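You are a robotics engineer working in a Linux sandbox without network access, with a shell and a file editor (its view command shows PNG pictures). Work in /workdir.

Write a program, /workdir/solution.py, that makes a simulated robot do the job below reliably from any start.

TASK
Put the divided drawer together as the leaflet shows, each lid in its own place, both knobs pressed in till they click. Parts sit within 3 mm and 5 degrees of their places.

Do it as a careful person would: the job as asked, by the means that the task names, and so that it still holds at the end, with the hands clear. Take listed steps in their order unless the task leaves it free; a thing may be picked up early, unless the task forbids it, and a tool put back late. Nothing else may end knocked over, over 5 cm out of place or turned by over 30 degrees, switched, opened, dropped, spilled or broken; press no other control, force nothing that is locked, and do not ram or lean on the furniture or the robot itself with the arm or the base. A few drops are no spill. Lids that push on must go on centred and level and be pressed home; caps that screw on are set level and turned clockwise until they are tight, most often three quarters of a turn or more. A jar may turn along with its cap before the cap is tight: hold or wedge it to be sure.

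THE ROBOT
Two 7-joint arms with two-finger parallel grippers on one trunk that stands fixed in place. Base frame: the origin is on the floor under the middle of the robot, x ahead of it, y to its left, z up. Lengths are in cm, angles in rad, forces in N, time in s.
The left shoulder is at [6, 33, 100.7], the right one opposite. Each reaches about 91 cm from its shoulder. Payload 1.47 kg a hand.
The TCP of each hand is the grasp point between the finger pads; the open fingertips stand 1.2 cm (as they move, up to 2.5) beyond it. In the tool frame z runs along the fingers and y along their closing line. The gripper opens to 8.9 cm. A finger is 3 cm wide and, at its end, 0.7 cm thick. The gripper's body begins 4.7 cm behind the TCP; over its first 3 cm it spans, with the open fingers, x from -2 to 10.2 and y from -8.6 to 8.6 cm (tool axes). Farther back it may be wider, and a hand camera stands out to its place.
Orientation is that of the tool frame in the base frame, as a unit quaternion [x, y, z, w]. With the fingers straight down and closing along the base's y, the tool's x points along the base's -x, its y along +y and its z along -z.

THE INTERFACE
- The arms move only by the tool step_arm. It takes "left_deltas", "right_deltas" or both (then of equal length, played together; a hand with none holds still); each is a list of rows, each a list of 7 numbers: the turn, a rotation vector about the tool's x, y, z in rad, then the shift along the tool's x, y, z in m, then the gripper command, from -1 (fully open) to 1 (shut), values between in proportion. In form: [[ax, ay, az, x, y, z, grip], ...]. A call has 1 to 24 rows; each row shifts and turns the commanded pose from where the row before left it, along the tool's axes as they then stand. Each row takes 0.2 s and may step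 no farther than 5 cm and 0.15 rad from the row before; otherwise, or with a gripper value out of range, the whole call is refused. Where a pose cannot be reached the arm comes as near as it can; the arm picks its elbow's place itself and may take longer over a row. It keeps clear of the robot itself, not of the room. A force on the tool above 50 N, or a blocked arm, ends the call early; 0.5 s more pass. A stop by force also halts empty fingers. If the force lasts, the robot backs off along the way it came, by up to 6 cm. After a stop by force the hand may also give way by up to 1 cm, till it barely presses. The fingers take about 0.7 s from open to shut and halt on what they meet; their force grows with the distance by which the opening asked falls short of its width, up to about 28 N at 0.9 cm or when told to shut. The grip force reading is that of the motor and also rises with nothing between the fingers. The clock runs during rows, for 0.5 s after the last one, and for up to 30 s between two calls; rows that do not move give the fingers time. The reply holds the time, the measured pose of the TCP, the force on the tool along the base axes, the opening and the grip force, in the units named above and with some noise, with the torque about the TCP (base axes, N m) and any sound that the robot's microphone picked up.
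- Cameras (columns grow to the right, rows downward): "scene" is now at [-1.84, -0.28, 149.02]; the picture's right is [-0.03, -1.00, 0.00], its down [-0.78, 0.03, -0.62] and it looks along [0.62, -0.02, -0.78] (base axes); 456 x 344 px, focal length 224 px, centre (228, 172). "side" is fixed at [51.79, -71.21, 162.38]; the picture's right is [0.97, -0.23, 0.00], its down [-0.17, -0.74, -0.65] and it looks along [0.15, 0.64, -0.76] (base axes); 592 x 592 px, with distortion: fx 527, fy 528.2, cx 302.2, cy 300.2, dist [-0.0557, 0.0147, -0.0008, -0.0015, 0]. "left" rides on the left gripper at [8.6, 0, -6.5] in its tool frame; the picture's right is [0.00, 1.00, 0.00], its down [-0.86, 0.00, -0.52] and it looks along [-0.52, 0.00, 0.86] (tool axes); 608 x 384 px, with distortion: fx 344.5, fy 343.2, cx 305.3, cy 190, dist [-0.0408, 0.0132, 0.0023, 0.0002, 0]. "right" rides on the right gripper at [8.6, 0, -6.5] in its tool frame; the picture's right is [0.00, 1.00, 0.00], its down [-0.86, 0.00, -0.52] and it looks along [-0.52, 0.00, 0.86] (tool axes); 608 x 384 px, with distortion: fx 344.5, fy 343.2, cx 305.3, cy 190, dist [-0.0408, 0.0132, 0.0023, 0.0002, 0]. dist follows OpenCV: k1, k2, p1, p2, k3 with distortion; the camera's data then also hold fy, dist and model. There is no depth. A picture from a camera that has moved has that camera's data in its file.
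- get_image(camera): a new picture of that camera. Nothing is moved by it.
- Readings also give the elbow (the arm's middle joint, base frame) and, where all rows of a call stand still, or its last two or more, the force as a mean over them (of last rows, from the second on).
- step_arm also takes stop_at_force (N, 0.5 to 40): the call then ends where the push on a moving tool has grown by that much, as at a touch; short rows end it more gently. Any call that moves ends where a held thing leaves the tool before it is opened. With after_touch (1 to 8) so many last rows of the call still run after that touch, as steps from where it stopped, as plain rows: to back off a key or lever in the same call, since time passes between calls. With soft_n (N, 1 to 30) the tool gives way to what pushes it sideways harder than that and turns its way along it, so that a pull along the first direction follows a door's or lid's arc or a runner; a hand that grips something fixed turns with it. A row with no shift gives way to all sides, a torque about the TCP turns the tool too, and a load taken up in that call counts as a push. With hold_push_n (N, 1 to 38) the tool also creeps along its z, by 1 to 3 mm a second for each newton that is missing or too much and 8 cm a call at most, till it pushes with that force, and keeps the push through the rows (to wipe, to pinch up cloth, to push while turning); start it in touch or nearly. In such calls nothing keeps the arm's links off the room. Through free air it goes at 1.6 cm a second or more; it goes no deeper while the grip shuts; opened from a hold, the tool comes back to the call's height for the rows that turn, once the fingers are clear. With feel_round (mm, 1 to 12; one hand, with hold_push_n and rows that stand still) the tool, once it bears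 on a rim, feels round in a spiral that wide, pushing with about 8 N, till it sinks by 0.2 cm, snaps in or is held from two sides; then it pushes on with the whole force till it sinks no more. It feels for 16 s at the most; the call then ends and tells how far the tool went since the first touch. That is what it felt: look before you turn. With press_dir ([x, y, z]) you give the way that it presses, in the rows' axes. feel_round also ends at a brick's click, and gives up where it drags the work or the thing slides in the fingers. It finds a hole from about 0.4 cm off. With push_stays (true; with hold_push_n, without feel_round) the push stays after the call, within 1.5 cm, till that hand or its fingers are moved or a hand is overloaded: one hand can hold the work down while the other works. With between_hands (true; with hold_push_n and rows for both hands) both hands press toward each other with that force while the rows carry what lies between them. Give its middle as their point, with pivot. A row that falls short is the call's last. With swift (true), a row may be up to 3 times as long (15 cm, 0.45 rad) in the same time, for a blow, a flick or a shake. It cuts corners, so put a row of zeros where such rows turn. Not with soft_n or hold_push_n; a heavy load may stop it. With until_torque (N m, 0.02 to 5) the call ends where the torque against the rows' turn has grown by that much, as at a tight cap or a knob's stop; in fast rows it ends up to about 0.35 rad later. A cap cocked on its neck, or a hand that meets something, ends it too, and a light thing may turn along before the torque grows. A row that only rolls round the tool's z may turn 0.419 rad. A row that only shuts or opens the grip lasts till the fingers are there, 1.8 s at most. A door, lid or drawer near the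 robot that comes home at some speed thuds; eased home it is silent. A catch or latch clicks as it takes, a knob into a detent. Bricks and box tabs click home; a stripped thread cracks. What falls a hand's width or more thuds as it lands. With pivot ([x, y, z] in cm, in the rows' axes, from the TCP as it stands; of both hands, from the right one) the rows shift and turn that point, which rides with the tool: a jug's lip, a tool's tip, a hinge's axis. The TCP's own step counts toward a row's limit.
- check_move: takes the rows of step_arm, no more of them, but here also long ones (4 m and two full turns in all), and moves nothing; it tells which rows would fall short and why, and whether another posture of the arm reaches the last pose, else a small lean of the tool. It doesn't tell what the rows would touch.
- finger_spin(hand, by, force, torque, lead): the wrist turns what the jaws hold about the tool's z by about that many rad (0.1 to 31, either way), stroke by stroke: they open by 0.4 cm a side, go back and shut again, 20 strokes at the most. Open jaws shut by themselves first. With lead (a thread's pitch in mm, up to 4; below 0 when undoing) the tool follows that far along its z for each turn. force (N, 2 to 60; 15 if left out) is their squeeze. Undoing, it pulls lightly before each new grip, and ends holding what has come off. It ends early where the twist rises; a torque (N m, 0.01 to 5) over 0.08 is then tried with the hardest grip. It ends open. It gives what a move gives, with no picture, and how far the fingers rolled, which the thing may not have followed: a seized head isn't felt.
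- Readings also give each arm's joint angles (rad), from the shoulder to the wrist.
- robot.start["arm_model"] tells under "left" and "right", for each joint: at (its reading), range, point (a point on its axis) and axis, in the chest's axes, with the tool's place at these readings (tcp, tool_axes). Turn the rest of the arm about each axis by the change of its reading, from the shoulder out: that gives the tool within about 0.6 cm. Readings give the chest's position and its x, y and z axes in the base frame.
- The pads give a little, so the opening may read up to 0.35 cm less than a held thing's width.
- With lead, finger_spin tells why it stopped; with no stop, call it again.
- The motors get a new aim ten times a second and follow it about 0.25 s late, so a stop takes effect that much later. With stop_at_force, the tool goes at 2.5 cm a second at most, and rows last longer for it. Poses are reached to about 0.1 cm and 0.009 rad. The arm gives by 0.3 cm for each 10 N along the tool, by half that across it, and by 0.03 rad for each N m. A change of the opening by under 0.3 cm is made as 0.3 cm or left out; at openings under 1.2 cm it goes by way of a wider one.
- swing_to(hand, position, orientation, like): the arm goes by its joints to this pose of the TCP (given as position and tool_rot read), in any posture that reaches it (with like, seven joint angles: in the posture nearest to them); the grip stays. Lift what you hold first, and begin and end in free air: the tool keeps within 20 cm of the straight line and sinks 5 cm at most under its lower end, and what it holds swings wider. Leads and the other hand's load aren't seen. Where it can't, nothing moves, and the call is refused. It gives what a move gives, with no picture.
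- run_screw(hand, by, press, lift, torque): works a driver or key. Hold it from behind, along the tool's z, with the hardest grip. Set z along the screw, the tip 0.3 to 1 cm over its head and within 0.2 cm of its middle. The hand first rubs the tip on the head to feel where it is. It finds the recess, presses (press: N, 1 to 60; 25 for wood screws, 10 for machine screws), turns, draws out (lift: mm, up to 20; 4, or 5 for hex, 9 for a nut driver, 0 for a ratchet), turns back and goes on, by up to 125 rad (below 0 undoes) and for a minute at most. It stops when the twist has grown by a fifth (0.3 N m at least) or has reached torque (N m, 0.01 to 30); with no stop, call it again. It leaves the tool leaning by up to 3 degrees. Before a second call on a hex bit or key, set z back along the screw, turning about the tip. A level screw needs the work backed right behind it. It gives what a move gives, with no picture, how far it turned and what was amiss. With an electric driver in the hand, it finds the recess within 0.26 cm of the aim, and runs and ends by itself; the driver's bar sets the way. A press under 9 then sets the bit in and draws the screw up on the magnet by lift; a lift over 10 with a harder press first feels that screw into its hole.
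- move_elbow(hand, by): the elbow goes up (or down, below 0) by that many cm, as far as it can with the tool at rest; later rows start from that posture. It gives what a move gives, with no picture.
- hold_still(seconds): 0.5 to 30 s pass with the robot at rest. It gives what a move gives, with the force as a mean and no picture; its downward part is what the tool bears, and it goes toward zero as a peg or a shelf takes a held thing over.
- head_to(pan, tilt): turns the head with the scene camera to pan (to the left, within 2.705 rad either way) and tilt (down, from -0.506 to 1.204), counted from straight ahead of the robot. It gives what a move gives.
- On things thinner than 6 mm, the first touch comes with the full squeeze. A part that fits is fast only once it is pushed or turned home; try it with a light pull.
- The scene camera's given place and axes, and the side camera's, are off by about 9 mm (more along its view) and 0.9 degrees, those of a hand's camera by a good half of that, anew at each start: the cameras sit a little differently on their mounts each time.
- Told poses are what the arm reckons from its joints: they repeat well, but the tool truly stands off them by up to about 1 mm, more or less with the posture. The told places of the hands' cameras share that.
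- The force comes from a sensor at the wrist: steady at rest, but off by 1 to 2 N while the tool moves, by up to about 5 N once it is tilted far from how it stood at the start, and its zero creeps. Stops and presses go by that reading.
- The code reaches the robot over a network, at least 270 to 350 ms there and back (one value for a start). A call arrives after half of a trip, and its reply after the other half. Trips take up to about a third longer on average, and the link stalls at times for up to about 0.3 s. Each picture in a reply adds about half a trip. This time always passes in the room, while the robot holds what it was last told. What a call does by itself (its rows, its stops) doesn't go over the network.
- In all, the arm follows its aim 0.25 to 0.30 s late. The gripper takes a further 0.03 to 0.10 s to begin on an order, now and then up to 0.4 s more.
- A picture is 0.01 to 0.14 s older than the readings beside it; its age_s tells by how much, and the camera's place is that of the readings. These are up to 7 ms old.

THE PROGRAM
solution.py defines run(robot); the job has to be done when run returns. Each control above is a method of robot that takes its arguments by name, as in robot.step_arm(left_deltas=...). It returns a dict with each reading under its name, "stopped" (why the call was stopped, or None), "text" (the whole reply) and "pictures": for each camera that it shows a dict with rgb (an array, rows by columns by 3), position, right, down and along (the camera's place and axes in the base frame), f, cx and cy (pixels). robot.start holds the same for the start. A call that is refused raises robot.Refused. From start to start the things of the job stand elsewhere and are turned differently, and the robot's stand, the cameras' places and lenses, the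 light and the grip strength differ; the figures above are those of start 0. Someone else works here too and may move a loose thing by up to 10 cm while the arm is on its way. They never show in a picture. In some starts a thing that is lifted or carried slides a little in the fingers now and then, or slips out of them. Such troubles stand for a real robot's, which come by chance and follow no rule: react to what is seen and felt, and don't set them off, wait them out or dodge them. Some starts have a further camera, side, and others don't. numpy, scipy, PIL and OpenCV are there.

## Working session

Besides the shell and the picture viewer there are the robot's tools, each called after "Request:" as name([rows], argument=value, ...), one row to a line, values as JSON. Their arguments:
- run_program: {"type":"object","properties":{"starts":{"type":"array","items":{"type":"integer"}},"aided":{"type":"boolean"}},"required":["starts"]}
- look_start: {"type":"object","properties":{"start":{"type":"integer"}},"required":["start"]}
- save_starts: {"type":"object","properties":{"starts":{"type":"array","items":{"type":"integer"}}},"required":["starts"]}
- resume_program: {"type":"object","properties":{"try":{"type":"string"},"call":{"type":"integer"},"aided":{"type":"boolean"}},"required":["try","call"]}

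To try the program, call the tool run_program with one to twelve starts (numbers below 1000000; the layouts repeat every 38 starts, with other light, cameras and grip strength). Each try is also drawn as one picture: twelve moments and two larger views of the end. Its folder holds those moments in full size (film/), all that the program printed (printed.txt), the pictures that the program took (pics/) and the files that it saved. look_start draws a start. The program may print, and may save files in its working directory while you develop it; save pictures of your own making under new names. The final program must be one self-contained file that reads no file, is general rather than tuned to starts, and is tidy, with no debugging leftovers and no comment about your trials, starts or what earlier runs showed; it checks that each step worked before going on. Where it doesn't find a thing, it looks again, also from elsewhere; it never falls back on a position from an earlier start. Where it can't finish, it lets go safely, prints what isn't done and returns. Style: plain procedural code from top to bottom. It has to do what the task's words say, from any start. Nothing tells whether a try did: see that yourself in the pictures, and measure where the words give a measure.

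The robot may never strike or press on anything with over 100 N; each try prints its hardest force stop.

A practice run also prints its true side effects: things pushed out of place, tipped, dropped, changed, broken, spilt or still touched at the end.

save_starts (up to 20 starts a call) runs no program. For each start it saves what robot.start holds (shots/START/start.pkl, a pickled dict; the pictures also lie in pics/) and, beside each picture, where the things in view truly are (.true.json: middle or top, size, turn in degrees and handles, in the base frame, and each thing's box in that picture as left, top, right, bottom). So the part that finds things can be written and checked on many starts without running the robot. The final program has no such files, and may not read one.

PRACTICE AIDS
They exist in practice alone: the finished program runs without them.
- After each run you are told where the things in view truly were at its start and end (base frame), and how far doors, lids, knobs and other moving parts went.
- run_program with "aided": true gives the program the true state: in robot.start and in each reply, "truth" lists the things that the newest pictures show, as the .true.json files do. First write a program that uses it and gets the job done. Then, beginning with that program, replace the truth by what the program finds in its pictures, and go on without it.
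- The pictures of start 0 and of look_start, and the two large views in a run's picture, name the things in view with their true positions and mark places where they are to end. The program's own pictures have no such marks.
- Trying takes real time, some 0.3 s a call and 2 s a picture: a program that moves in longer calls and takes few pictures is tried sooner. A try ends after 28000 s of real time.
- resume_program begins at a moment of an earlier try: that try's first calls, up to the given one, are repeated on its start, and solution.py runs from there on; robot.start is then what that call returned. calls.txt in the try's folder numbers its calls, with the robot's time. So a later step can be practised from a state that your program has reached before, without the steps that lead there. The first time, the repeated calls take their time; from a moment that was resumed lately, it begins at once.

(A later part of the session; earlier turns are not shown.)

```bash
cd /workdir; ls; wc -l src/*.py; cat src/60_handling.py
```

```text
dev
pics
runs
shots
solution.py
src
start0
v
  139 src/10_geometry.py
  160 src/20_models.py
  303 src/30_vision.py
  269 src/40_arms.py
  224 src/50_survey.py
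  358 src/60_handling.py
   97 src/65_recovery.py
  406 src/70_assembly.py
  106 src/90_run.py
 2062 total
# ---------------------------------------------------------------- taking and carrying

def nudge(hand, *offsets, pace=0.15, rest=2, **options):
    """Shifts the tool by each of the offsets (base axes) from where it is, whatever it bears on."""
    return move(hand, *[shift(*offset) @ tool(hand) for offset in offsets], pace=pace, rest=rest, **options)


def touch(hand, offset, push=3.0, pace=0.15):
    """Moves by the offset until something pushes back. Tells whether it did."""
    stopped = nudge(hand, offset, pace=pace, rest=0, stop_at_force=push)
    if stopped and "left the tool" in stopped:
        raise Setback("the part left the fingers")
    return bool(stopped)


def pinch(width, tips, yaw=0.0, tilt=0.0):
    """The tool's pose with the middle of its fingertips at `tips`."""
    return shift(*tips) @ pointing(yaw, tilt) @ shift(z=-fingertip(width))


def grasps_of(thing):
    """The width to grip, and ways to grip as (cost, tool pose in the thing's frame)."""
    model = thing["model"]
    if "lid" in thing["name"]:
        return PEG, [(tilt / 6 + 0.3 * (yaw % 90 > 0), turn(z=yaw) @ pinch(
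            PEG, [0.025 * tilt, 0, LID_TOP + 0.25 + 1.55 * np.sin(np.radians(tilt))], 0, tilt))
            for yaw in range(0, 360, 15) for tilt in (0, 10, 18, 26, 34, 42)]
    if "knob" in thing["name"]:
        return KNOB, [(tilt / 6 + abs(lean) / 20, turn(x=lean) @ pinch(KNOB, [-0.1, 0, 0], 0, tilt) @ shift(z=1.1))
                      for tilt in (6, 12, 20, 28) for lean in (0, 15, 30, -15)]
    width, top = thickness(model), model["high"][2]
    middle = (model["low"][0] + model["high"][0]) / 2 * ("side" in thing["name"])
    return width, [(abs(tilt) / 8 + abs(along) / 2 + 3.3 - depth,
                    pinch(width, [middle + along, 0, top - depth / 2], yaw, tilt) @ shift(z=depth / 2))
                   for yaw in (0, 180) for tilt in (0, 8, 15, 22, 30, -8, -15, -22, -30)
                   for along in (0, -2.5, 2.5) for depth in (3.3, 2.5, 1.8)]


def plan_grasp(thing, goals, rise, margin=0.0):
    """The easiest (cost, hand, grasp, goal) that can take the thing, raise it and set it at one of the goals."""
    width, grasps = grasps_of(thing)
    here, options = place(thing), []
    for hand, (cost, grasp), goal in itertools.product(free_hands(), grasps, goals):
        spare = min(reach_left(hand, shift(z=z) @ T @ grasp) for T, z in ((here, 0), (here, 3), (goal, 0), (goal, rise)))
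        if spare > margin:
            cost += max(0, 2 - spare) + max(abs(roll(hand, T @ grasp)) for T in (here, goal)) / 120
            options.append((cost, hand, grasp, goal))
    for option in sorted(options, key=lambda option: option[0])[:150]:
        _, _, grasp, goal = option
        if room(here @ grasp, width + 1.6, [thing]) > 0.1 + margin / 2 * is_board(thing) and room(goal @ grasp, width + 0.8, [thing]) > 0.08:
            return option
    return None


def play_of(thing):
    """How far a thing may be off along and about its own axes, where it rests or is held."""
    held = thing["parent"] in HANDS
    if "knob" in thing["name"]:
        return [0.08, 0.04, 0.02, 0.01, 1.5, 0.5] if held else [0.03, 0.03, 0.01, 0.01, 0.2, 0.3]
    if "lid" in thing["name"]:
        return [0.2, 0.2, 0.15, 1.5, 1.5, 5] if held else ON_TABLE
    if held:
        return [0.1, 0.04, 0.01, 0.03, 0.03, 0.03]
    return [0.4, 0.2, 0.05, 0.4, 0.1, 0.5] if thing["parent"] else [0.5, 0.5, 0.02, 0.1, 0.05, 2]


def is_board(thing):
    return "lid" not in thing["name"] and "knob" not in thing["name"]


def level(T, z):
    return shift(T[0, 3], T[1, 3], z) @ turn(z=heading(T))


def centred(T, thing):
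    """A pose in the tool's frame, as the flat pads square it up."""
    if "lid" not in thing["name"]:
        across = T[:3, 1] * np.sign(T[1, 1])
        axis = np.cross(across, [0, 1, 0]) if is_board(thing) else np.cross(T[:3, 0], T[:3, 0] * [1, 0, 1])
        T = pose(rotation(axis) @ T[:3, :3], T[:3, 3])
    return shift(y=-T[1, 3]) @ T


def fit_in_hand(view, thing, T, reaches=(3, 2)):
    """Fits a held thing near a pose in the tool's frame: how well it then agrees with the picture, and its pose."""
    copy = body(thing["name"], thing["model"], T, thing["parent"])
    play = [0.03, 0.03, 0.06, 0.03, 0.15, 0.1] if is_board(thing) else play_of(thing)
    fit([view], [copy], [copy], [(copy, play)], reaches)
    return copy["detail"], copy["T"]


def follow_slide(view, thing):
    """Tells whether a held thing has sunk in the fingers since it was last seen, and if so notes by how much."""
    last, down = thing["seen in hand"], -view["hands"][thing["parent"]][2, :3]
    tries = [fit_in_hand(view, thing, shift(*(drop * down)) @ last) for drop in np.arange(0, 1.3, 0.12)]
    quality, T = max(tries, key=lambda entry: entry[0] - 0.08 * distance(entry[1], last))
    sunk = (T - last)[:3, 3] @ down
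    note("  in hand", round(tries[0][0], 2), round(quality, 2), sunk)
    if quality < tries[0][0] + 0.12 or sunk < 0.22:
        return False
    note("SLID", thing["name"], tw(inverse(last) @ T))
    thing["T"], thing["seen in hand"] = shift(*(sunk * down)) @ thing["T"], T
    return True


def way_out(thing):
    """The shifts that free a thing from what holds it."""
    T = place(thing)
    if "knob" in thing["name"]:
        return [apply(turn(y=-3, z=heading(T)), [-2, 0, 0])]
    if "side" in thing["name"] and thing.get("astray"):
        outward = 1.2 * np.sign(thing["home"][1, 3]) * T[:3, 1]
        return [outward, outward + [0, 0, 2.4]]
    return [[0, 0, 6.4 if thing.get("astray") else 2.4]]


def take(hand, thing, grasp):
    """Grips the thing, after a last look at it from just above."""
    width, stand = grasps_of(thing)[0], thing["parent"]
    set_opening(hand, OPEN)
    travel(hand, lifted(hand, shift(z=5) @ place(thing) @ grasp, 0))
    before = place(thing)
    free = [(thing, play_of(thing))]
    if stand is job.things["holder"]:
        stand["rest"] = level(stand["T"], TABLE)
        free.append((stand, [1, 1, 0.01, 0.02, 0.02, 2]))
    elif stand is job.things["bottom"]:
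        free += [entry for entry in drawer_play() if entry[0] is not thing]
    refine([look(hand)], [mover for mover, _ in free], free, (8, 5, 3, 2))
    note("take", thing["name"], hand, tw(inverse(before) @ place(thing)), thing["support"], thing["detail"], thing["seen"])
    thing["missing"] = True
    if thing["support"] < 0.5:
        raise Setback(f"the {thing['name']} is not where it was")
    target, thing["origin"] = place(thing) @ grasp, (stand, thing["T"])
    set_opening(hand, width + 1.6)
    go(hand, target @ shift(z=-3.5), rest=1)
    if move(hand, target, pace=0.5, stop_at_force=6):
        move(hand, target @ shift(z=-4), pace=1)
        raise Setback(f"the fingers met something at the {thing['name']}")
    set_opening(hand, 0)
    play(hand, [], rest=2)
    note("gripped", opening(hand), job.reading[hand + "_grasp_force"], force(hand))
    if abs(opening(hand) - width) > 0.35:
        set_opening(hand, width + 1.6)
        move(hand, target @ shift(z=-4), pace=1)
        raise Setback(f"the fingers did not close on the {thing['name']}")
    thing["T"], thing["parent"] = centred(inverse(tool(hand)) @ place(thing), thing), hand
    _, thing["seen in hand"] = fit_in_hand(look(hand), thing, thing["T"], (7, 4, 3, 2))
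    note("  first", _, tw(inverse(thing["T"]) @ thing["seen in hand"]))
    way = way_out(thing)
    thing["missing"] = thing["astray"] = False
    thing.pop("rest", None)
    if nudge(hand, *way, pace=0.4, rest=0, stop_at_force=15):
        raise Setback(f"the {thing['name']} does not come free")


def let_go(hand, parent=None):
    """Opens the fingers a little and draws them back, clear of the thing."""
    thing = held_by(hand)
    thing["T"], thing["parent"] = (inverse(place(parent)) if parent else np.eye(4)) @ place(thing), parent
    set_opening(hand, grasps_of(thing)[0] + 0.9)
    back = tool(hand) @ shift(z=-5)
    if move(hand, back, pace=0.8):
        move(hand, back, pace=0.8)
    set_opening(hand, OPEN)


def is_same(found, thing):
    """Whether a lid that was spotted has the wood of this one."""
    return "lid" not in thing["name"] or min(lids(), key=lambda lid: np.linalg.norm(lid["colour"] - found["colour"])) is thing


def find_again(thing, kind):
    """Looks for a lid or the bottom where it last lay, and then all over the table."""
    last = place(thing)[:3, 3] * [1, 1, 0] + [0, 0, TABLE]
    hand = job.busy if job.busy in free_hands() and np.linalg.norm(last - SHOULDERS[job.busy]) < 75 else nearer_hand(last)
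    nearby = ((view, last) for yaw in (0, 45) for view in look_at(hand, last, 36, bearing(hand, last) / 2 + yaw))
    for view, target in itertools.chain(nearby, table_views()):
        found = [other for other in spot_things(view, kind, target, 18, thing) if is_same(other, thing)]
        if found:
            thing["T"], thing["parent"] = min(found, key=lambda other: distance(other["T"], place(thing)))["T"], None
            thing["missing"] = False
            return
    raise Setback(f"the {thing['name']} was not found")


# ---------------------------------------------------------------- step 1: the bottom

def drawer_site():
    """Where the drawer is built: between the knobs' holder and the left rack, with its front to the robot."""
    holder, rack = job.things["holder"], job.things["left rack"]
    left, right = rack["T"][1, 3] + rack["model"]["low"][1], holder["T"][1, 3] + holder["model"]["high"][1]
    return shift(holder["T"][0, 3] + 4.5, (left + right) / 2 + 0.3, TABLE)


def work_area():
    return body("work area", solid([box((-13, 20), (-15.3, 15.3), (0, 7))], spacing=1.0), drawer_site())


def free_spots(thing):
    """Poses on the table, outside the work area, where the thing could be set down; those near the drawer first."""
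    site, holder, model = drawer_site(), job.things["holder"]["T"], thing["model"]
    left, right = (job.things[hand + " rack"]["T"][1, 3] for hand in HANDS)
    spots = grid(holder[0, 3] + np.array([-1.5, 18]), (right - 21, left + 17.5), TABLE, 1.5)
    obstacles = others(thing) + [work_area()]
    for spot in sorted(spots, key=lambda spot: np.linalg.norm((spot - site[:3, 3]) * [2, 1, 0])):
        for yaw in (0, 90) if is_board(thing) else (0,):
            T = shift(*spot) @ turn(z=yaw)
            corners = apply(T, model["corners"])
            if (corners[:, 0].min() > holder[0, 3] - 7 and right - 24 < corners[:, 1].min() and corners[:, 1].max() < left + 20.5
                    and gap(model, T, obstacles) > 2.0):
                yield [T @ turn(z=angle) for angle in range(0, 360, 180 if is_board(thing) else 90)]


def can_go_on(thing, spot, goals):
    """Whether a hand could take the thing from the spot to one of the goals."""
    return not goals or plan_grasp(dict(thing, T=spot, parent=None), goals, 7, 0.7)


def set_down(hand, spot):
    thing = held_by(hand)
    travel(hand, shift(z=1.2) @ spot @ inverse(thing["T"]))
    touch(hand, [0, 0, -1.8], 4)
    thing["T"] = inverse(tool(hand)) @ level(place(thing), TABLE)
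    let_go(hand)


def set_aside(thing, goals=()):
    """Moves a part to a free spot: out of the way, or to where the other hand can take it on to the goals."""
    for spots in free_spots(thing):
        plan = plan_grasp(thing, spots, 3)
        if plan and can_go_on(thing, plan[3], goals):
            _, hand, grasp, spot = plan
            note("aside", thing["name"], hand, tw(spot), plan[0])
            take(hand, thing, grasp)
            set_down(hand, spot)
            return find_part(thing)
    raise Setback(f"there is no spot to set the {thing['name']} down")


def bottom_fits(poses, margin=0.5):
    """Whether the bottom, led through the poses, stays on the table and clear of everything else."""
    bottom = job.things["bottom"]
    edge, rest = drawer_site()[0, 3] - 15, others(bottom)
    margin = min(margin, gap(bottom["model"], bottom["T"], rest) - 0.1)
    edge = min(edge, apply(bottom["T"], bottom["model"]["corners"])[:, 0].min() - 0.1)
    return all(apply(T, bottom["model"]["corners"])[:, 0].min() > edge and gap(bottom["model"], T, rest) > margin
               for T in reversed(poses))


def plan_stroke(poses, contacts, margin):
    """The easiest (hand, tool pose in the bottom's frame) among the contacts that can go through the poses."""
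    options = []
    for hand, (cost, contact) in itertools.product(free_hands(), contacts):
        spare = min(reach_left(hand, T @ contact) for T in (poses[0], poses[-1], shift(z=3) @ poses[0]))
        if spare > 0:
            options.append((cost + max(0, 3 - spare) + 0.5 * (hand != job.busy), hand, contact))
    for _, hand, contact in sorted(options, key=lambda option: option[0])[:12]:
        if all(gap(gripper_at(OPEN), T @ contact, others(job.things["bottom"])) > margin for T in poses[::2] + poses[-1:]):
            return hand, contact
    return None


def plan_drag(goal):
    """A drag of the bottom in a straight line, with the open fingers pressed on its top."""
    start = job.things["bottom"]["T"]
    poses = [start] + line(start, pose(start[:3, :3], goal), 2.0)
    contacts = [(tilt / 8 + np.hypot(x, y) / 4 + abs(wrap(yaw)) / 90, shift(x, y) @ turn(z=yaw - heading(start)) @
                 pinch(OPEN, [0, 0, FLOOR + 1.55 * np.sin(np.radians(tilt))], 0, tilt))
                for x, y in ((0, 0), (0, 6), (0, -6)) for yaw in range(-90, 91, 30) for tilt in (0, 12, 24, 36)]
    stroke = bottom_fits(poses, 0.2) and plan_stroke(poses, contacts, 0.5)
    return stroke and (*stroke, poses)


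def plan_turn(start, angle):
    """A turn of the bottom, with the open fingers pushing near one end of a long edge."""
    for side in (1, -1):
        pivot = shift(y=-21 * side * np.sign(angle))
        poses = [start @ pivot @ turn(z=a) @ inverse(pivot) for a in np.linspace(0, angle, int(abs(angle) / 2.5) + 2)]
        tips = [side * (BOTTOM_HALF[0] + 1.5), 7 * side * np.sign(angle), 0.35]
        contacts = [(0, pinch(OPEN, tips, yaw)) for yaw in (0, 180)]
        stroke = plan_stroke([start @ shift(x=0.7 * side)] + poses, contacts, 0.4)
        if stroke and bottom_fits(poses[::2] + poses[-1:]):
            yield (*stroke, [start @ shift(x=0.7 * side)] + poses)


def drag_bottom(hand, contact, poses):
    travel(hand, shift(z=1) @ poses[0] @ contact, rest=0)
    if not touch(hand, [0, 0, -1.6], 4, pace=0.2):
        raise Setback("the bottom is not where it was")
    play(hand, [], rest=3, hold_push_n=22)
    way = (poses[-1] - poses[0])[:3, 3]
    nudge(hand, way * (1 + 0.4 / np.linalg.norm(way)), pace=0.6, rest=1, hold_push_n=22)
    nudge(hand, [0, 0, 2], pace=0.7, rest=0)


def push_bottom(hand, contact, poses):
    travel(hand, shift(z=1.5) @ poses[0] @ contact, rest=0)
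    if move(hand, poses[0] @ contact, pace=0.3, stop_at_force=4):
        raise Setback("the bottom is not where it was")
    move(hand, *[T @ contact for T in poses[1:]], pace=0.6, rest=1, stop_at_force=12)
    move(hand, poses[-1] @ inverse(poses[1]) @ poses[0] @ contact, shift(z=2) @ tool(hand), pace=0.7)


def next_stroke(site):
    """The next push or drag that brings the bottom nearer to the site.

    It is turned the way that avoids its "barred" heading, at which the rack and the holder leave the least room.
    """
    bottom = job.things["bottom"]
    start, barred = bottom["T"], bottom.get("barred", -72)
    wanted = -((heading(start) - barred) % 180 + barred)
    if abs(wanted) > 2:
        middle = site[:3, 3] + [5, -1, 0]
        spots = sorted(around(middle, 6, TABLE, 2), key=lambda spot: np.linalg.norm(spot - start[:3, 3]))
        for most in (24, 16, 9, 5):
            angle = np.clip(wanted, -most, most)
            turns = list(plan_turn(start, angle)) or list(plan_turn(start, 0.65 * angle) if abs(angle) > 15 else [])
            if turns:
                return push_bottom, min(turns, key=lambda stroke: np.linalg.norm(stroke[2][-1][:3, 3] - middle))
            for spot in spots:
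                there = pose(start[:3, :3], spot)
                if distance(there, start) > 1.5 and bottom_fits([there], 1.0) and any(plan_turn(there, angle)):
                    drag = plan_drag(spot)
                    if drag:
                        return drag_bottom, drag
        if abs(wanted) > 15:
            bottom["barred"] = (heading(start) + 3 * np.sign(wanted)) % 180 - 180
    else:
        for goal in (site[:3, 3], site[:3, 3] + [6, 0, 0], [start[0, 3], site[1, 3], TABLE]):
            drag = np.linalg.norm(goal - start[:3, 3]) > 0.3 and plan_drag(goal)
            if drag:
                return drag_bottom, drag
    raise Setback("the bottom is hemmed in")


def lay_bottom():
    """Brings the bottom to the site, square to the racks, since it is too wide to be lifted."""
    bottom, site = job.things["bottom"], drawer_site()
    for lid in lids():
        if lid.get("missing"):
            find_again(lid, "lid")
        if gap(lid["model"], lid["T"], [work_area()]) < 0.3:
            set_aside(lid)
    for _ in range(36):
        find_again(bottom, "bottom")
        bottom["T"] = level(bottom["T"], TABLE) @ turn(z=wrap(heading(bottom["T"]), 180) - heading(bottom["T"]))
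        note("bottom at", tw(inverse(site) @ bottom["T"]), "cpu", time.process_time() - DEV["t0"])
        if abs(heading(bottom["T"])) < 2.5 and (np.abs(bottom["T"][:2, 3] - site[:2, 3]) < [0.8, 0.6]).all():
            bottom["home"] = np.eye(4)
            return
        stroke, plan = next_stroke(site)
        note("stroke", stroke.__name__, plan[0], tw(inverse(site) @ plan[2][-1]))
        stroke(*plan)
        bottom["T"] = plan[2][-1]
    raise Setback("the bottom could not be brought to its place")
```

```bash
cd /workdir; cat src/70_assembly.py src/90_run.py
```

```text
# ---------------------------------------------------------------- measuring the drawer
# A part that is in the drawer rides on the bottom, and has its "home" in the bottom's frame.

SIDES, ENDS = ("left side", "right side"), ("front", "back")
CLEAR = WALL_TOP + 1.6
RIMS = dict(back=[], front=[TAIL_TOP, FLOOR], long=[WALL_TOP],
            short=[WALL_TOP, FLOOR + DIVIDER_HEIGHT, FLOOR + DIVIDER_HEIGHT / 2])


def drawer_parts():
    return [job.things["bottom"]] + riders(job.things["bottom"])


def is_placed(thing):
    return thing["parent"] is not None and thing["parent"] is job.things.get("bottom") and not thing.get("astray")


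def seat(home, host_names):
    """Where a part belongs, going by the parts that are to hold it."""
    hosts = [job.things[name] for name in host_names]
    if len(hosts) == 1:
        return place(hosts[0]) @ inverse(hosts[0]["home"]) @ home
    spots = [[apply(inverse(host["home"]), home[:3, 3])[0], 0, host["model"]["high"][2]] for host in hosts]
    meant = np.array([apply(host["home"], spot) for host, spot in zip(hosts, spots)])
    found = np.array([apply(place(host), spot) for host, spot in zip(hosts, spots)])
    angles = [np.degrees(np.arctan2(*(pair[1] - pair[0])[1::-1])) for pair in (meant, found)]
    return shift(*found.mean(0)) @ turn(z=angles[1] - angles[0]) @ shift(*-meant.mean(0)) @ home


def drawer_play():
    bottom, *parts = drawer_parts()
    bottom["rest"] = level(bottom["T"], TABLE)
    return [(bottom, [0.5, 0.5, 0.15, 0.15, 0.15, 1.5])] + [(part, [0.12, 0.12, 0.02, 0.15, 0.05, 0.4]) for part in parts]


def drawer_support():
    parts = drawer_parts()
    return sum(part["support"] * part["seen"] for part in parts) / (sum(part["seen"] for part in parts) + 10)


def drawer_views(hand, away):
    """Looks at the drawer from one side after the other."""
    centre = apply(job.things["bottom"]["T"], [MIDDLE, 0, 4])
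    for yaw, lean in ((0, -15), (50, 5), (-50, -20), (0, 15)):
        yield from look_at(hand, centre, away, bearing(hand, centre) / 2 + yaw, lean)


def find_drawer():
    """Finds the drawer anew by the tops of its boards, in case it has been shifted."""
    bottom, *parts = drawer_parts()
    last, boards = level(bottom["T"], TABLE), [part for part in parts if is_board(part)]
    outlines = [face_outline(board["model"], board["T"], 8) for board in boards[:6]]
    outlines += [face_outline(bottom["model"])] * (len(boards) < 3)
    for view in drawer_views(nearer_hand(last[:3, 3]), 38):
        spots, yaws = around(last[:3, 3], 11, TABLE, 0.3), heading(last) + np.arange(-18, 19, 1.5)
        for _, bottom["T"] in search(view, outlines, spots, yaws, count=2):
            refine([view], drawer_parts(), drawer_play(), (6, 4, 3, 2))
            note("find drawer", _, tw(inverse(last) @ bottom["T"]), drawer_support())
            if drawer_support() > 0.7:
                return
        bottom["T"] = last
    raise Setback("the drawer was not found")


def sighting_pose(hand, target, spot):
    """A pose over the drawer, turned like the target, from which the camera sees the spot past the held part."""
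    aside = np.sign(target[:3, 1] @ (SHOULDERS[hand] - target[:3, 3]))
    T = lifted(hand, target, CLEAR)
    eye, ray = apply(T, CAMERA_MOUNT[:3, 3]), T[:3, :3] @ [-0.4, -0.3 * aside, 1]
    T = shift(*(spot - eye - ray * (spot - eye)[2] / ray[2])) @ T
    T[0, 3] = max(T[0, 3], min(target[0, 3], job.things["holder"]["T"][0, 3] - 2))
    return lifted(hand, T, CLEAR)


def sight(hand, goal, spots):
    """Measures the drawer and the held part together, with the tool turned as it will be at the goal.

    Most errors of the camera and the arm then cancel.
    """
    thing, views = held_by(hand), []
    spots = sorted(apply(goal, spots), key=lambda spot: np.linalg.norm(spot - tool(hand)[:3, 3]))
    for _ in range(8):
        travel(hand, sighting_pose(hand, goal @ inverse(thing["T"]), spots[len(views)]), CLEAR, rest=3)
        views.append(look(hand))
        if follow_slide(views[-1], thing):
            views = []
        if len(views) == len(spots):
            break
    else:
        raise Setback(f"the {thing['name']} keeps sliding in the fingers")
    before = [part["T"] for part in drawer_parts() + [thing]]
    free = [(thing, play_of(thing)), (job.mounts[hand], [0.003] * 3 + [0.005, 0.005, 0.1])]
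    refine(views, drawer_parts() + [thing], drawer_play() + free, (9, 5, 3, 2))
    note("  sight", drawer_support(), tw(inverse(before[0]) @ drawer_parts()[0]["T"]), "held", tw(inverse(before[-1]) @ thing["T"]), thing["support"])
    if drawer_support() < 0.55:
        raise Setback("the drawer is not where it was")


def is_home(thing, hosts):
    """Whether each end of the thing's top was seen at its place, going by the nearest part that holds it."""
    low, high = thing["model"]["low"], thing["model"]["high"]
    allowed = [0.9 if "knob" in thing["name"] else 0.3 if thing["name"] == "back" else 0.5, 0.45, 0.3]
    offsets = []
    for end in np.array([[low[0], 0, high[2]], [high[0], 0, high[2]]]):
        host = min(hosts, key=lambda name: np.linalg.norm(job.things[name]["home"][:3, 3] - apply(thing["home"], end)))
        offsets.append(apply(inverse(seat(thing["home"], [host])) @ place(thing), end) - end)
    note("  inspect", thing["name"], np.round(offsets[0], 2), np.round(offsets[1], 2), thing["support"], thing["seen"], drawer_support(), tw(job.things["bottom"]["T"])[[0, 1, 5]])
    return thing["support"] > 0.55 and (np.abs(offsets) < allowed).all()


def inspect(hand, thing, hosts):
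    """Checks on a part that was just put in; if it is not at home, it counts as astray."""
    views = []
    spread = [0.1, 0.1, 0.4, 0.3, 1, 0.5] if is_board(thing) else [0.3, 0.3, 0.02, 0.3, 0.3, 2]
    for view in itertools.islice(drawer_views(hand, 30), 3):
        views.append(view)
        thing["T"] = thing["rest"] = inverse(place(thing["parent"])) @ seat(thing["home"], hosts)
        free = [entry for entry in drawer_play() if entry[0] is not thing] + [(thing, spread)]
        refine(views, drawer_parts(), free, (9, 5, 3, 2))
        if is_home(thing, hosts):
            thing["rest"] = thing["home"]
            return
    del thing["rest"]
    thing["astray"], thing["missing"] = True, thing["support"] < 0.55
    raise Setback(f"the {thing['name']} does not sit in its place")


# ---------------------------------------------------------------- closing the joints

def load(hand):
    """The force and the torque (N cm) on the tool, along the base's axes."""
    return np.r_[force(hand), 100 * np.array(job.reading[hand + "_wrist_torque"])]


def hover(hand, goal):
    """Brings the held part to the goal in free air, and makes sure that it has not slid on the way."""
    thing = held_by(hand)
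    for _ in range(3):
        travel(hand, goal @ inverse(thing["T"]), CLEAR, rest=3)
        if not follow_slide(look(hand), thing):
            return
    raise Setback(f"the {thing['name']} keeps sliding in the fingers")


def slide_on(hand, goal):
    """Stands a side on the table next to the bottom and slides its groove over the bottom's tongue."""
    thing = held_by(hand)
    inward = -np.sign(thing["home"][1, 3]) * goal[:3, 1] * [1, 1, 0]
    goal = goal @ shift(x=-0.12)
    hover(hand, shift(*(-0.9 * inward + [0, 0, 1.0])) @ goal)
    target = goal @ inverse(thing["T"])
    if not touch(hand, [0, 0, -1.9], 7) or tool(hand)[2, 3] - target[2, 3] > 0.8:
        raise Setback(f"the {thing['name']} does not stand on the table")
    note("  on table", tw(inverse(target) @ tool(hand)), load(hand))
    nudge(hand, 1.2 * inward, 0.93 * inward, pace=0.12)
    note("  slid", tw(inverse(target) @ tool(hand)), load(hand))


def sweep(hand, goal, push, tries):
    """Rubs a board that rests on a rim to and fro, across and then along, so that it drops in.

    If it bears on one end only, that end is swung about the other one.
    """
    start, half, width = tool(hand), held_by(hand)["model"]["high"][0], 0.24 + 0.07 * tries
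    bears = apply(inverse(goal), start[:3, 3])[0] - push[3:] @ goal[:3, 1] / max(push[2], 1.0)
    note("    bears", bears)
    if abs(bears) > 0.45 * half:
        pivot = goal @ shift(x=-np.sign(bears) * half)
        across = [pivot @ turn(z=np.degrees(side * width / (2 * half))) @ inverse(pivot) @ start for side in (1, -1)]
    else:
        across = [shift(*(side * width * goal[:3, 1])) @ start for side in (1, -1)]
    along = [shift(*(side * width * goal[:3, 0])) @ start for side in (1, -1)]
    if tries % 3 == 2:
        way = [start, across[0], along[0], across[1], along[1], across[0], start]
    else:
        way = [start, across[0], start, across[1], start, along[0], start, along[1], start]
    play(hand, [between(a, b, share) for a, b in zip(way, way[1:]) for share in (0.5, 1)], rest=3)


def start_tail(hand, goal, side, free):
    """Starts one of the back's tails in its slot.

    The loose side would follow any rubbing along the back, so a tail that catches is lifted and aimed anew.
    """
    thing, end = held_by(hand), np.sign(side["home"][1, 3])
    shoulder = np.array([end * INNER_WIDTH / 2, 0, 0])
    mouth = apply(seat(thing["home"], [side["name"]]), shoulder + [0, 0, WALL_TOP - FLOOR])
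    along, across = -end * goal[:3, 0], goal[:3, 1]

    def caught():
        push = load(hand) - free
        note("  tail", side["name"], apply(inverse(goal), apply(place(thing), shoulder)) - apply(inverse(goal), mouth), push)
        return -end * push[3:] @ across > 13

    for play_, aside in ((0.1, 0), (0.24, 0), (0, 0), (0.1, 0.15), (0.1, -0.15), (0.36, 0), (-0.12, 0), (0.24, 0.15), (0.24, -0.15)):
        for height in [0.35] + list(np.arange(0.12, -0.55, -0.13)):
            aim = mouth + play_ * along + aside * across + [0, 0, height]
            nudge(hand, aim - apply(place(thing), shoulder), rest=3)
            if height < 0.3 and caught():
                nudge(hand, 0.22 * across, -0.22 * across, [0, 0, 0], pace=0.11, rest=3)
                if caught():
                    break
        else:
            return
        nudge(hand, [0, 0, 0.3], rest=0)
    raise Setback(f"the back does not go into the {side['name']}")


def start_back(hand, goal):
    """Slants the back a little, so that its tails enter one after the other. Returns the load in free air."""
    sides = sorted((job.things[name] for name in SIDES), key=lambda side: -abs(apply(side["T"], [INNER_DEPTH / 2, 0, 0])[1]))
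    slant = 2.2 * np.sign(sides[0]["home"][1, 3])
    hover(hand, goal @ shift(z=WALL_TOP - FLOOR + 1.3) @ turn(y=slant))
    free = load(hand)
    for side in sides:
        start_tail(hand, goal, side, free)
    here = inverse(goal) @ place(held_by(hand))
    move(hand, goal @ shift(here[0, 3] / 2, 0, here[2, 3]) @ inverse(held_by(hand)["T"]), pace=0.1, rest=3)
    return free


def slide_down(hand, goal):
    """Lowers a board into its grooves, in short steps where its foot passes a rim.

    A few newtons on one end would turn a long board in the fingers, so each step is felt at rest.
    """
    thing = held_by(hand)
    rises = [rim - thing["home"][2, 3] for rim in RIMS[thing["name"].split()[0]]]
    if thing["name"] == "back":
        free = start_back(hand, goal)
    elif thing["name"] == "front":
        hover(hand, shift(*(-0.25 * goal[:3, 1] + [0, 0, WALL_TOP + 0.7])) @ goal)
        above = shift(z=rises[0] + 0.5) @ goal @ inverse(thing["T"])
        go(hand, shift(*(-0.25 * goal[:3, 1])) @ above, above, pace=0.2, rest=3, stop_at_force=6)
        free = load(hand)
    else:
        hover(hand, shift(z=rises[0] + 0.8) @ goal)
        free = load(hand)
    note("  over", tw(inverse(goal) @ place(thing)))
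    stuck_at, tries = np.inf, 0
    for _ in range(80):
        height, push = place(thing)[2, 3] - goal[2, 3], load(hand) - free
        if push[2] > 2 or np.linalg.norm(push[3:5]) > 14: note("  step", tw(inverse(goal) @ place(thing)), push)
        if push[2] < 3.5 and np.linalg.norm(push[3:5]) < 17:
            rise = max([rise for rise in rises if rise < height + 0.5] + [0])
            if height > rise + 1.1:
                if touch(hand, [0, 0, rise + 0.7 - height], 5, pace=0.25):
                    rises.append(place(thing)[2, 3] - goal[2, 3])
                play(hand, [], rest=2)
            else:
                nudge(hand, [0, 0, -0.17], rest=3)
            continue
        tries, stuck_at = tries + 1 if stuck_at - height < 0.3 else 0, height
        if height < 0.3 or height < 0.85 and tries == 2:
            return
        if tries == 6:
            break
        sweep(hand, goal, push, tries)
    raise Setback(f"the {thing['name']} does not go down its grooves")


def set_lid(hand, goal):
    thing = held_by(hand)
    hover(hand, shift(z=1.6) @ goal)
    landed = touch(hand, [0, 0, -2.3], 5)
    follow_slide(look(hand), thing)
    note("  lid", tw(inverse(goal) @ place(thing)), load(hand))
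    if not landed or place(thing)[2, 3] > goal[2, 3] + 0.35:
        raise Setback(f"the {thing['name']} does not go into its cell")


def push_drawer_back():
    """Pushes the drawer by its front until the fingers have room at the knobs' holder.

    That also brings the front up against the bottom.
    """
    bottom, front = job.things["bottom"], job.things["front"]
    way = job.things["holder"]["T"][0, 3] + 1.0 - place(front)[0, 3]
    if way > 1.0:
        start = pinch(OPEN, apply(place(front), [0, -FRONT_WALL / 2 - 2.8, 2.5]), 0, 12)
        hand = nearer_hand(start[:3, 3])
        travel(hand, start, rest=0)
        nudge(hand, [way + 1.3, 0, 0], pace=0.4, stop_at_force=12)
        bottom["T"] = shift(x=tool(hand)[0, 3] - start[0, 3] - 1.3) @ bottom["T"]
        nudge(hand, [-1.5, 0, 0], pace=0.8, rest=0)
        find_drawer()
        if job.things["holder"]["T"][0, 3] - place(front)[0, 3] > 0.5:
            raise Setback("the drawer does not slide back")


def set_knob(hand, goal):
    """Slips a knob's peg into its hole; it goes in more easily than the drawer slides on the table."""
    knob, inward = held_by(hand), goal[:3, 0]
    knob["tries"] = knob.get("tries", -1) + 1
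    aim = [(0, 0), (0, 0.17), (0, -0.17), (0.17, 0), (-0.17, 0)][knob["tries"] % 5]
    hover(hand, goal @ shift(-2.0, *aim))
    target = goal @ shift(0, *aim) @ inverse(knob["T"])
    go(hand, shift(*(-1.45 * inward)) @ target, pace=0.2, rest=3)
    free, pushes = force(hand), []
    for depth in (-0.95, -0.7, -0.45, 0.4):
        move(hand, shift(*(depth * inward)) @ target, pace=0.12, rest=3)
        pushes.append((free - force(hand)) @ inward)
        note("  knob", tw(inverse(goal) @ place(knob)), force(hand) - free)
        if len(pushes) == 3 and min(pushes[1:]) > 1.9:
            break
    if len(pushes) == 3 or pushes[3] < min(pushes[1:3]) + 1.0:
        nudge(hand, -2.2 * inward, pace=0.3, rest=0)
        raise Setback(f"the {knob['name']} misses its hole")
    job.things["bottom"]["T"] = shift(*(0.3 * inward)) @ job.things["bottom"]["T"]


def press_knob(knob):
    """Squeezes a knob till it clicks, with one finger on its head and the other inside the drawer.

    The fingers close a little behind its middle, so that they never draw the front off the bottom.
    """
    span = KNOB_COLLAR - KNOB_END + FRONT_WALL
    tips = apply(seat(knob["home"], ["front"]), [KNOB_END + span / 2 + 0.25, 0, -1.0])
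    yaw = heading(job.things["bottom"]["T"])
    hand, target = max(((hand, pinch(span, tips, yaw + side)) for hand in free_hands() for side in (90, -90)),
                       key=lambda option: min(reach_left(*option), 8) + (option[0] == job.busy))
    set_opening(hand, span + 2.6)
    travel(hand, target)
    heard = []
    for width in (span + 0.8, span + 0.3, 0):
        set_opening(hand, width)
        heard.append(job.reading.get("heard"))
        play(hand, [], rest=3)
        heard.append(job.reading.get("heard"))
        note("  squeeze", width, opening(hand), job.reading[hand + "_grasp_force"], force(hand), str(heard))
    set_opening(hand, span + 1.4)
    nudge(hand, [0, 0, 6], pace=1, rest=0)
    set_opening(hand, OPEN)
    if not any(sound in str(heard) for sound in ("snap", "click")):
        raise Setback(f"the {knob['name']} has not clicked")


# ---------------------------------------------------------------- putting the parts in

def steps():
    """The leaflet's steps 2 to 7: the parts, their homes in the drawer and the parts that hold them."""
    yield ["left side"], [shift(MIDDLE, (INNER_WIDTH + WALL) / 2)], ["bottom"]
    yield ["right side"], [shift(MIDDLE, -(INNER_WIDTH + WALL) / 2)], ["bottom"]
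    yield ["back"], [shift(MIDDLE + (INNER_DEPTH + WALL) / 2, 0, FLOOR) @ turn(z=90)], SIDES
    yield ["front"], [shift(MIDDLE - (INNER_DEPTH + FRONT_WALL) / 2) @ turn(z=-90)], SIDES
    for _ in ROWS:
        yield (["long divider 1", "long divider 2"],
               [shift(MIDDLE + x, 0, FLOOR) @ turn(z=yaw) for x in ROWS for yaw in (90, -90)], SIDES)
    for k, y in enumerate(COLUMNS[::-1]):
        yield [f"short divider {k + 1}"], [shift(MIDDLE, y, FLOOR) @ turn(z=yaw) for yaw in (0, 180)], ENDS
    for name, y in (("maple lid", 0), ("walnut lid", PITCH), ("cherry lid", -PITCH)):
        yield [name], [shift(MIDDLE, y, FLOOR + DIVIDER_HEIGHT - LID_PLUG) @ turn(z=yaw) for yaw in range(0, 360, 90)], SIDES


def find_part(thing):
    if "lid" in thing["name"]:
        return find_again(thing, "lid")
    if thing.get("missing") and thing["parent"] is None:
        raise Setback(f"the {thing['name']} is lost")


def fetch(things, homes, hosts):
    """Takes the handiest of the parts, and gives it the handiest of the homes that are still free."""
    homes = [home for home in homes if all(distance(home, part["home"]) > 1 for part in drawer_parts() if is_placed(part))]
    goals = [seat(home, hosts) for home in homes]
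    things = [thing for thing in things if thing.get("astray") or thing.get("missing")] or things
    for thing in things:
        if thing.get("missing"):
            find_part(thing)
    for _ in range(2):
        plans = [(plan, thing) for thing in things for plan in [plan_grasp(thing, goals, 7)] if plan]
        if plans or "knob" in things[0]["name"]:
            break
        set_aside(things[0], goals)
    if not plans:
        raise Setback(f"the {things[0]['name']} is out of reach")
    (_, hand, grasp, goal), thing = min(plans, key=lambda entry: entry[0][0])
    thing["home"] = next(home for home, other in zip(homes, goals) if other is goal)
    note("PUT", thing["name"], hand, _, tw(grasp), tw(thing["home"]))
    if job.busy == hand:
        park(hand)
    take(hand, thing, grasp)
    return thing


def put_in(names, homes, hosts):
    """Puts one of the named parts in its place and returns it. It may be in a hand from an earlier try."""
    bottom = job.things["bottom"]
    things = [job.things[name] for name in names if not is_placed(job.things[name])]
    thing = next((thing for thing in things if thing["parent"] in HANDS), None) or fetch(things, homes, hosts)
    hand, name, low, high = thing["parent"], thing["name"], thing["model"]["low"], thing["model"]["high"]
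    if "side" in name:
        spots, close = [[0, 0, FLOOR]], slide_on
    elif "lid" in name:
        spots, close = [[0, 0, 0]], set_lid
    elif "knob" in name:
        spots, close = [[KNOB_TIP, 0, WALL_TOP - HOLE_HEIGHT]], set_knob
    else:
        spots, close = [[low[0], 0, high[2]], [high[0], 0, high[2]]], slide_down
    sight(hand, seat(thing["home"], hosts), spots)
    close(hand, seat(thing["home"], hosts))
    let_go(hand, bottom)
    inspect(hand, thing, hosts)
    return thing


# ---------------------------------------------------------------- the job

def begin(robot):
    job.__dict__.clear()
    job.robot, job.reading, job.busy = robot, robot.start, None
    job.grips = {hand: -1.0 for hand in HANDS}
    job.mounts = {hand: dict(body("mount", None, np.eye(4)), rest=np.eye(4)) for hand in HANDS}
    job.offsets = {hand: [] for hand in HANDS}
    job.models, job.grippers, job.things = make_models(), {}, {}


def back_off():
    """Lifts the working hand slowly out of what it was doing, sees if it still holds its part, and parks it."""
    hand = job.busy
    if hand is None:
        return
    rise = TABLE + CLEAR - lowest(hand, tool(hand))
    if rise > 0:
        nudge(hand, [0, 0, rise], pace=0.5, rest=0, stop_at_force=20)
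    thing = held_by(hand)
    if thing and opening(hand) < 0.3:
        thing["T"], thing["parent"], thing["missing"] = level(place(thing), TABLE), None, True
    if not held_by(hand):
        set_opening(hand, OPEN)
    park(hand)


def recover():
    back_off()
    if "home" in job.things.get("bottom", {}):
        if len(drawer_parts()) > 1:
            find_drawer()
        else:
            lay_bottom()


def insist(step, *arguments):
    """Does a step; after a setback, backs off, finds the drawer anew and tries again."""
    for attempt in range(6):
        try:
            if attempt:
                recover()
            return step(*arguments)
        except Setback as setback:
            note("SETBACK", setback)
            trouble = setback
    raise trouble


def put_back(hand):
    """Returns a held part to where it was taken from."""
    thing = held_by(hand)
    stand, T = thing["origin"]
    target = (place(stand) if stand else np.eye(4)) @ T @ inverse(thing["T"])
    travel(hand, shift(*way_out(thing)[-1]) @ target)
    move(hand, target, pace=0.2, stop_at_force=6)
    let_go(hand)
    park(hand)


def give_up(trouble):
    left = [name for name, thing in job.things.items() if name not in ("bottom", "holder", "leaflet") and "rack" not in name
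            and (not is_placed(thing) or "knob" in name and not thing.get("clicked"))]
    print(f"Not finished: {trouble}. Not in place: {', '.join(left) or 'all parts'}.")
    try:
        back_off()
        for hand in HANDS:
            if held_by(hand):
                put_back(hand)
    except (Setback, job.robot.Refused) as setback:
        print(f"The hands could not be cleared: {setback}.")


def build():
    for hand in HANDS:
        insist(unwind, hand)
    for hand in HANDS:
        insist(find_rack, hand)
    insist(find_leaflet)
    for hand in HANDS:
        insist(calibrate, hand)
    insist(measure_leaflet)
    insist(find_loose_parts)
    checkpoint("survey")
    insist(lay_bottom)
    checkpoint("bottom")
    for step in steps():
        insist(put_in, *step)
        checkpoint(f"s{len(drawer_parts()) - 2}")
    insist(push_drawer_back)
    face = MIDDLE - INNER_DEPTH / 2 - FRONT_WALL
    for _ in KNOBS:
        knob = insist(put_in, KNOBS, [shift(face - KNOB_COLLAR, y, HOLE_HEIGHT) for y in (PITCH, -PITCH)], ["front"])
        insist(press_knob, knob)
        knob["clicked"] = True
        checkpoint(f"s{len(drawer_parts()) - 2}")
    insist(back_off)


def run(robot):
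    begin(robot)
    try:
        build()
        print("The drawer is put together.")
    except (Setback, robot.Refused) as trouble:
        give_up(trouble)
```

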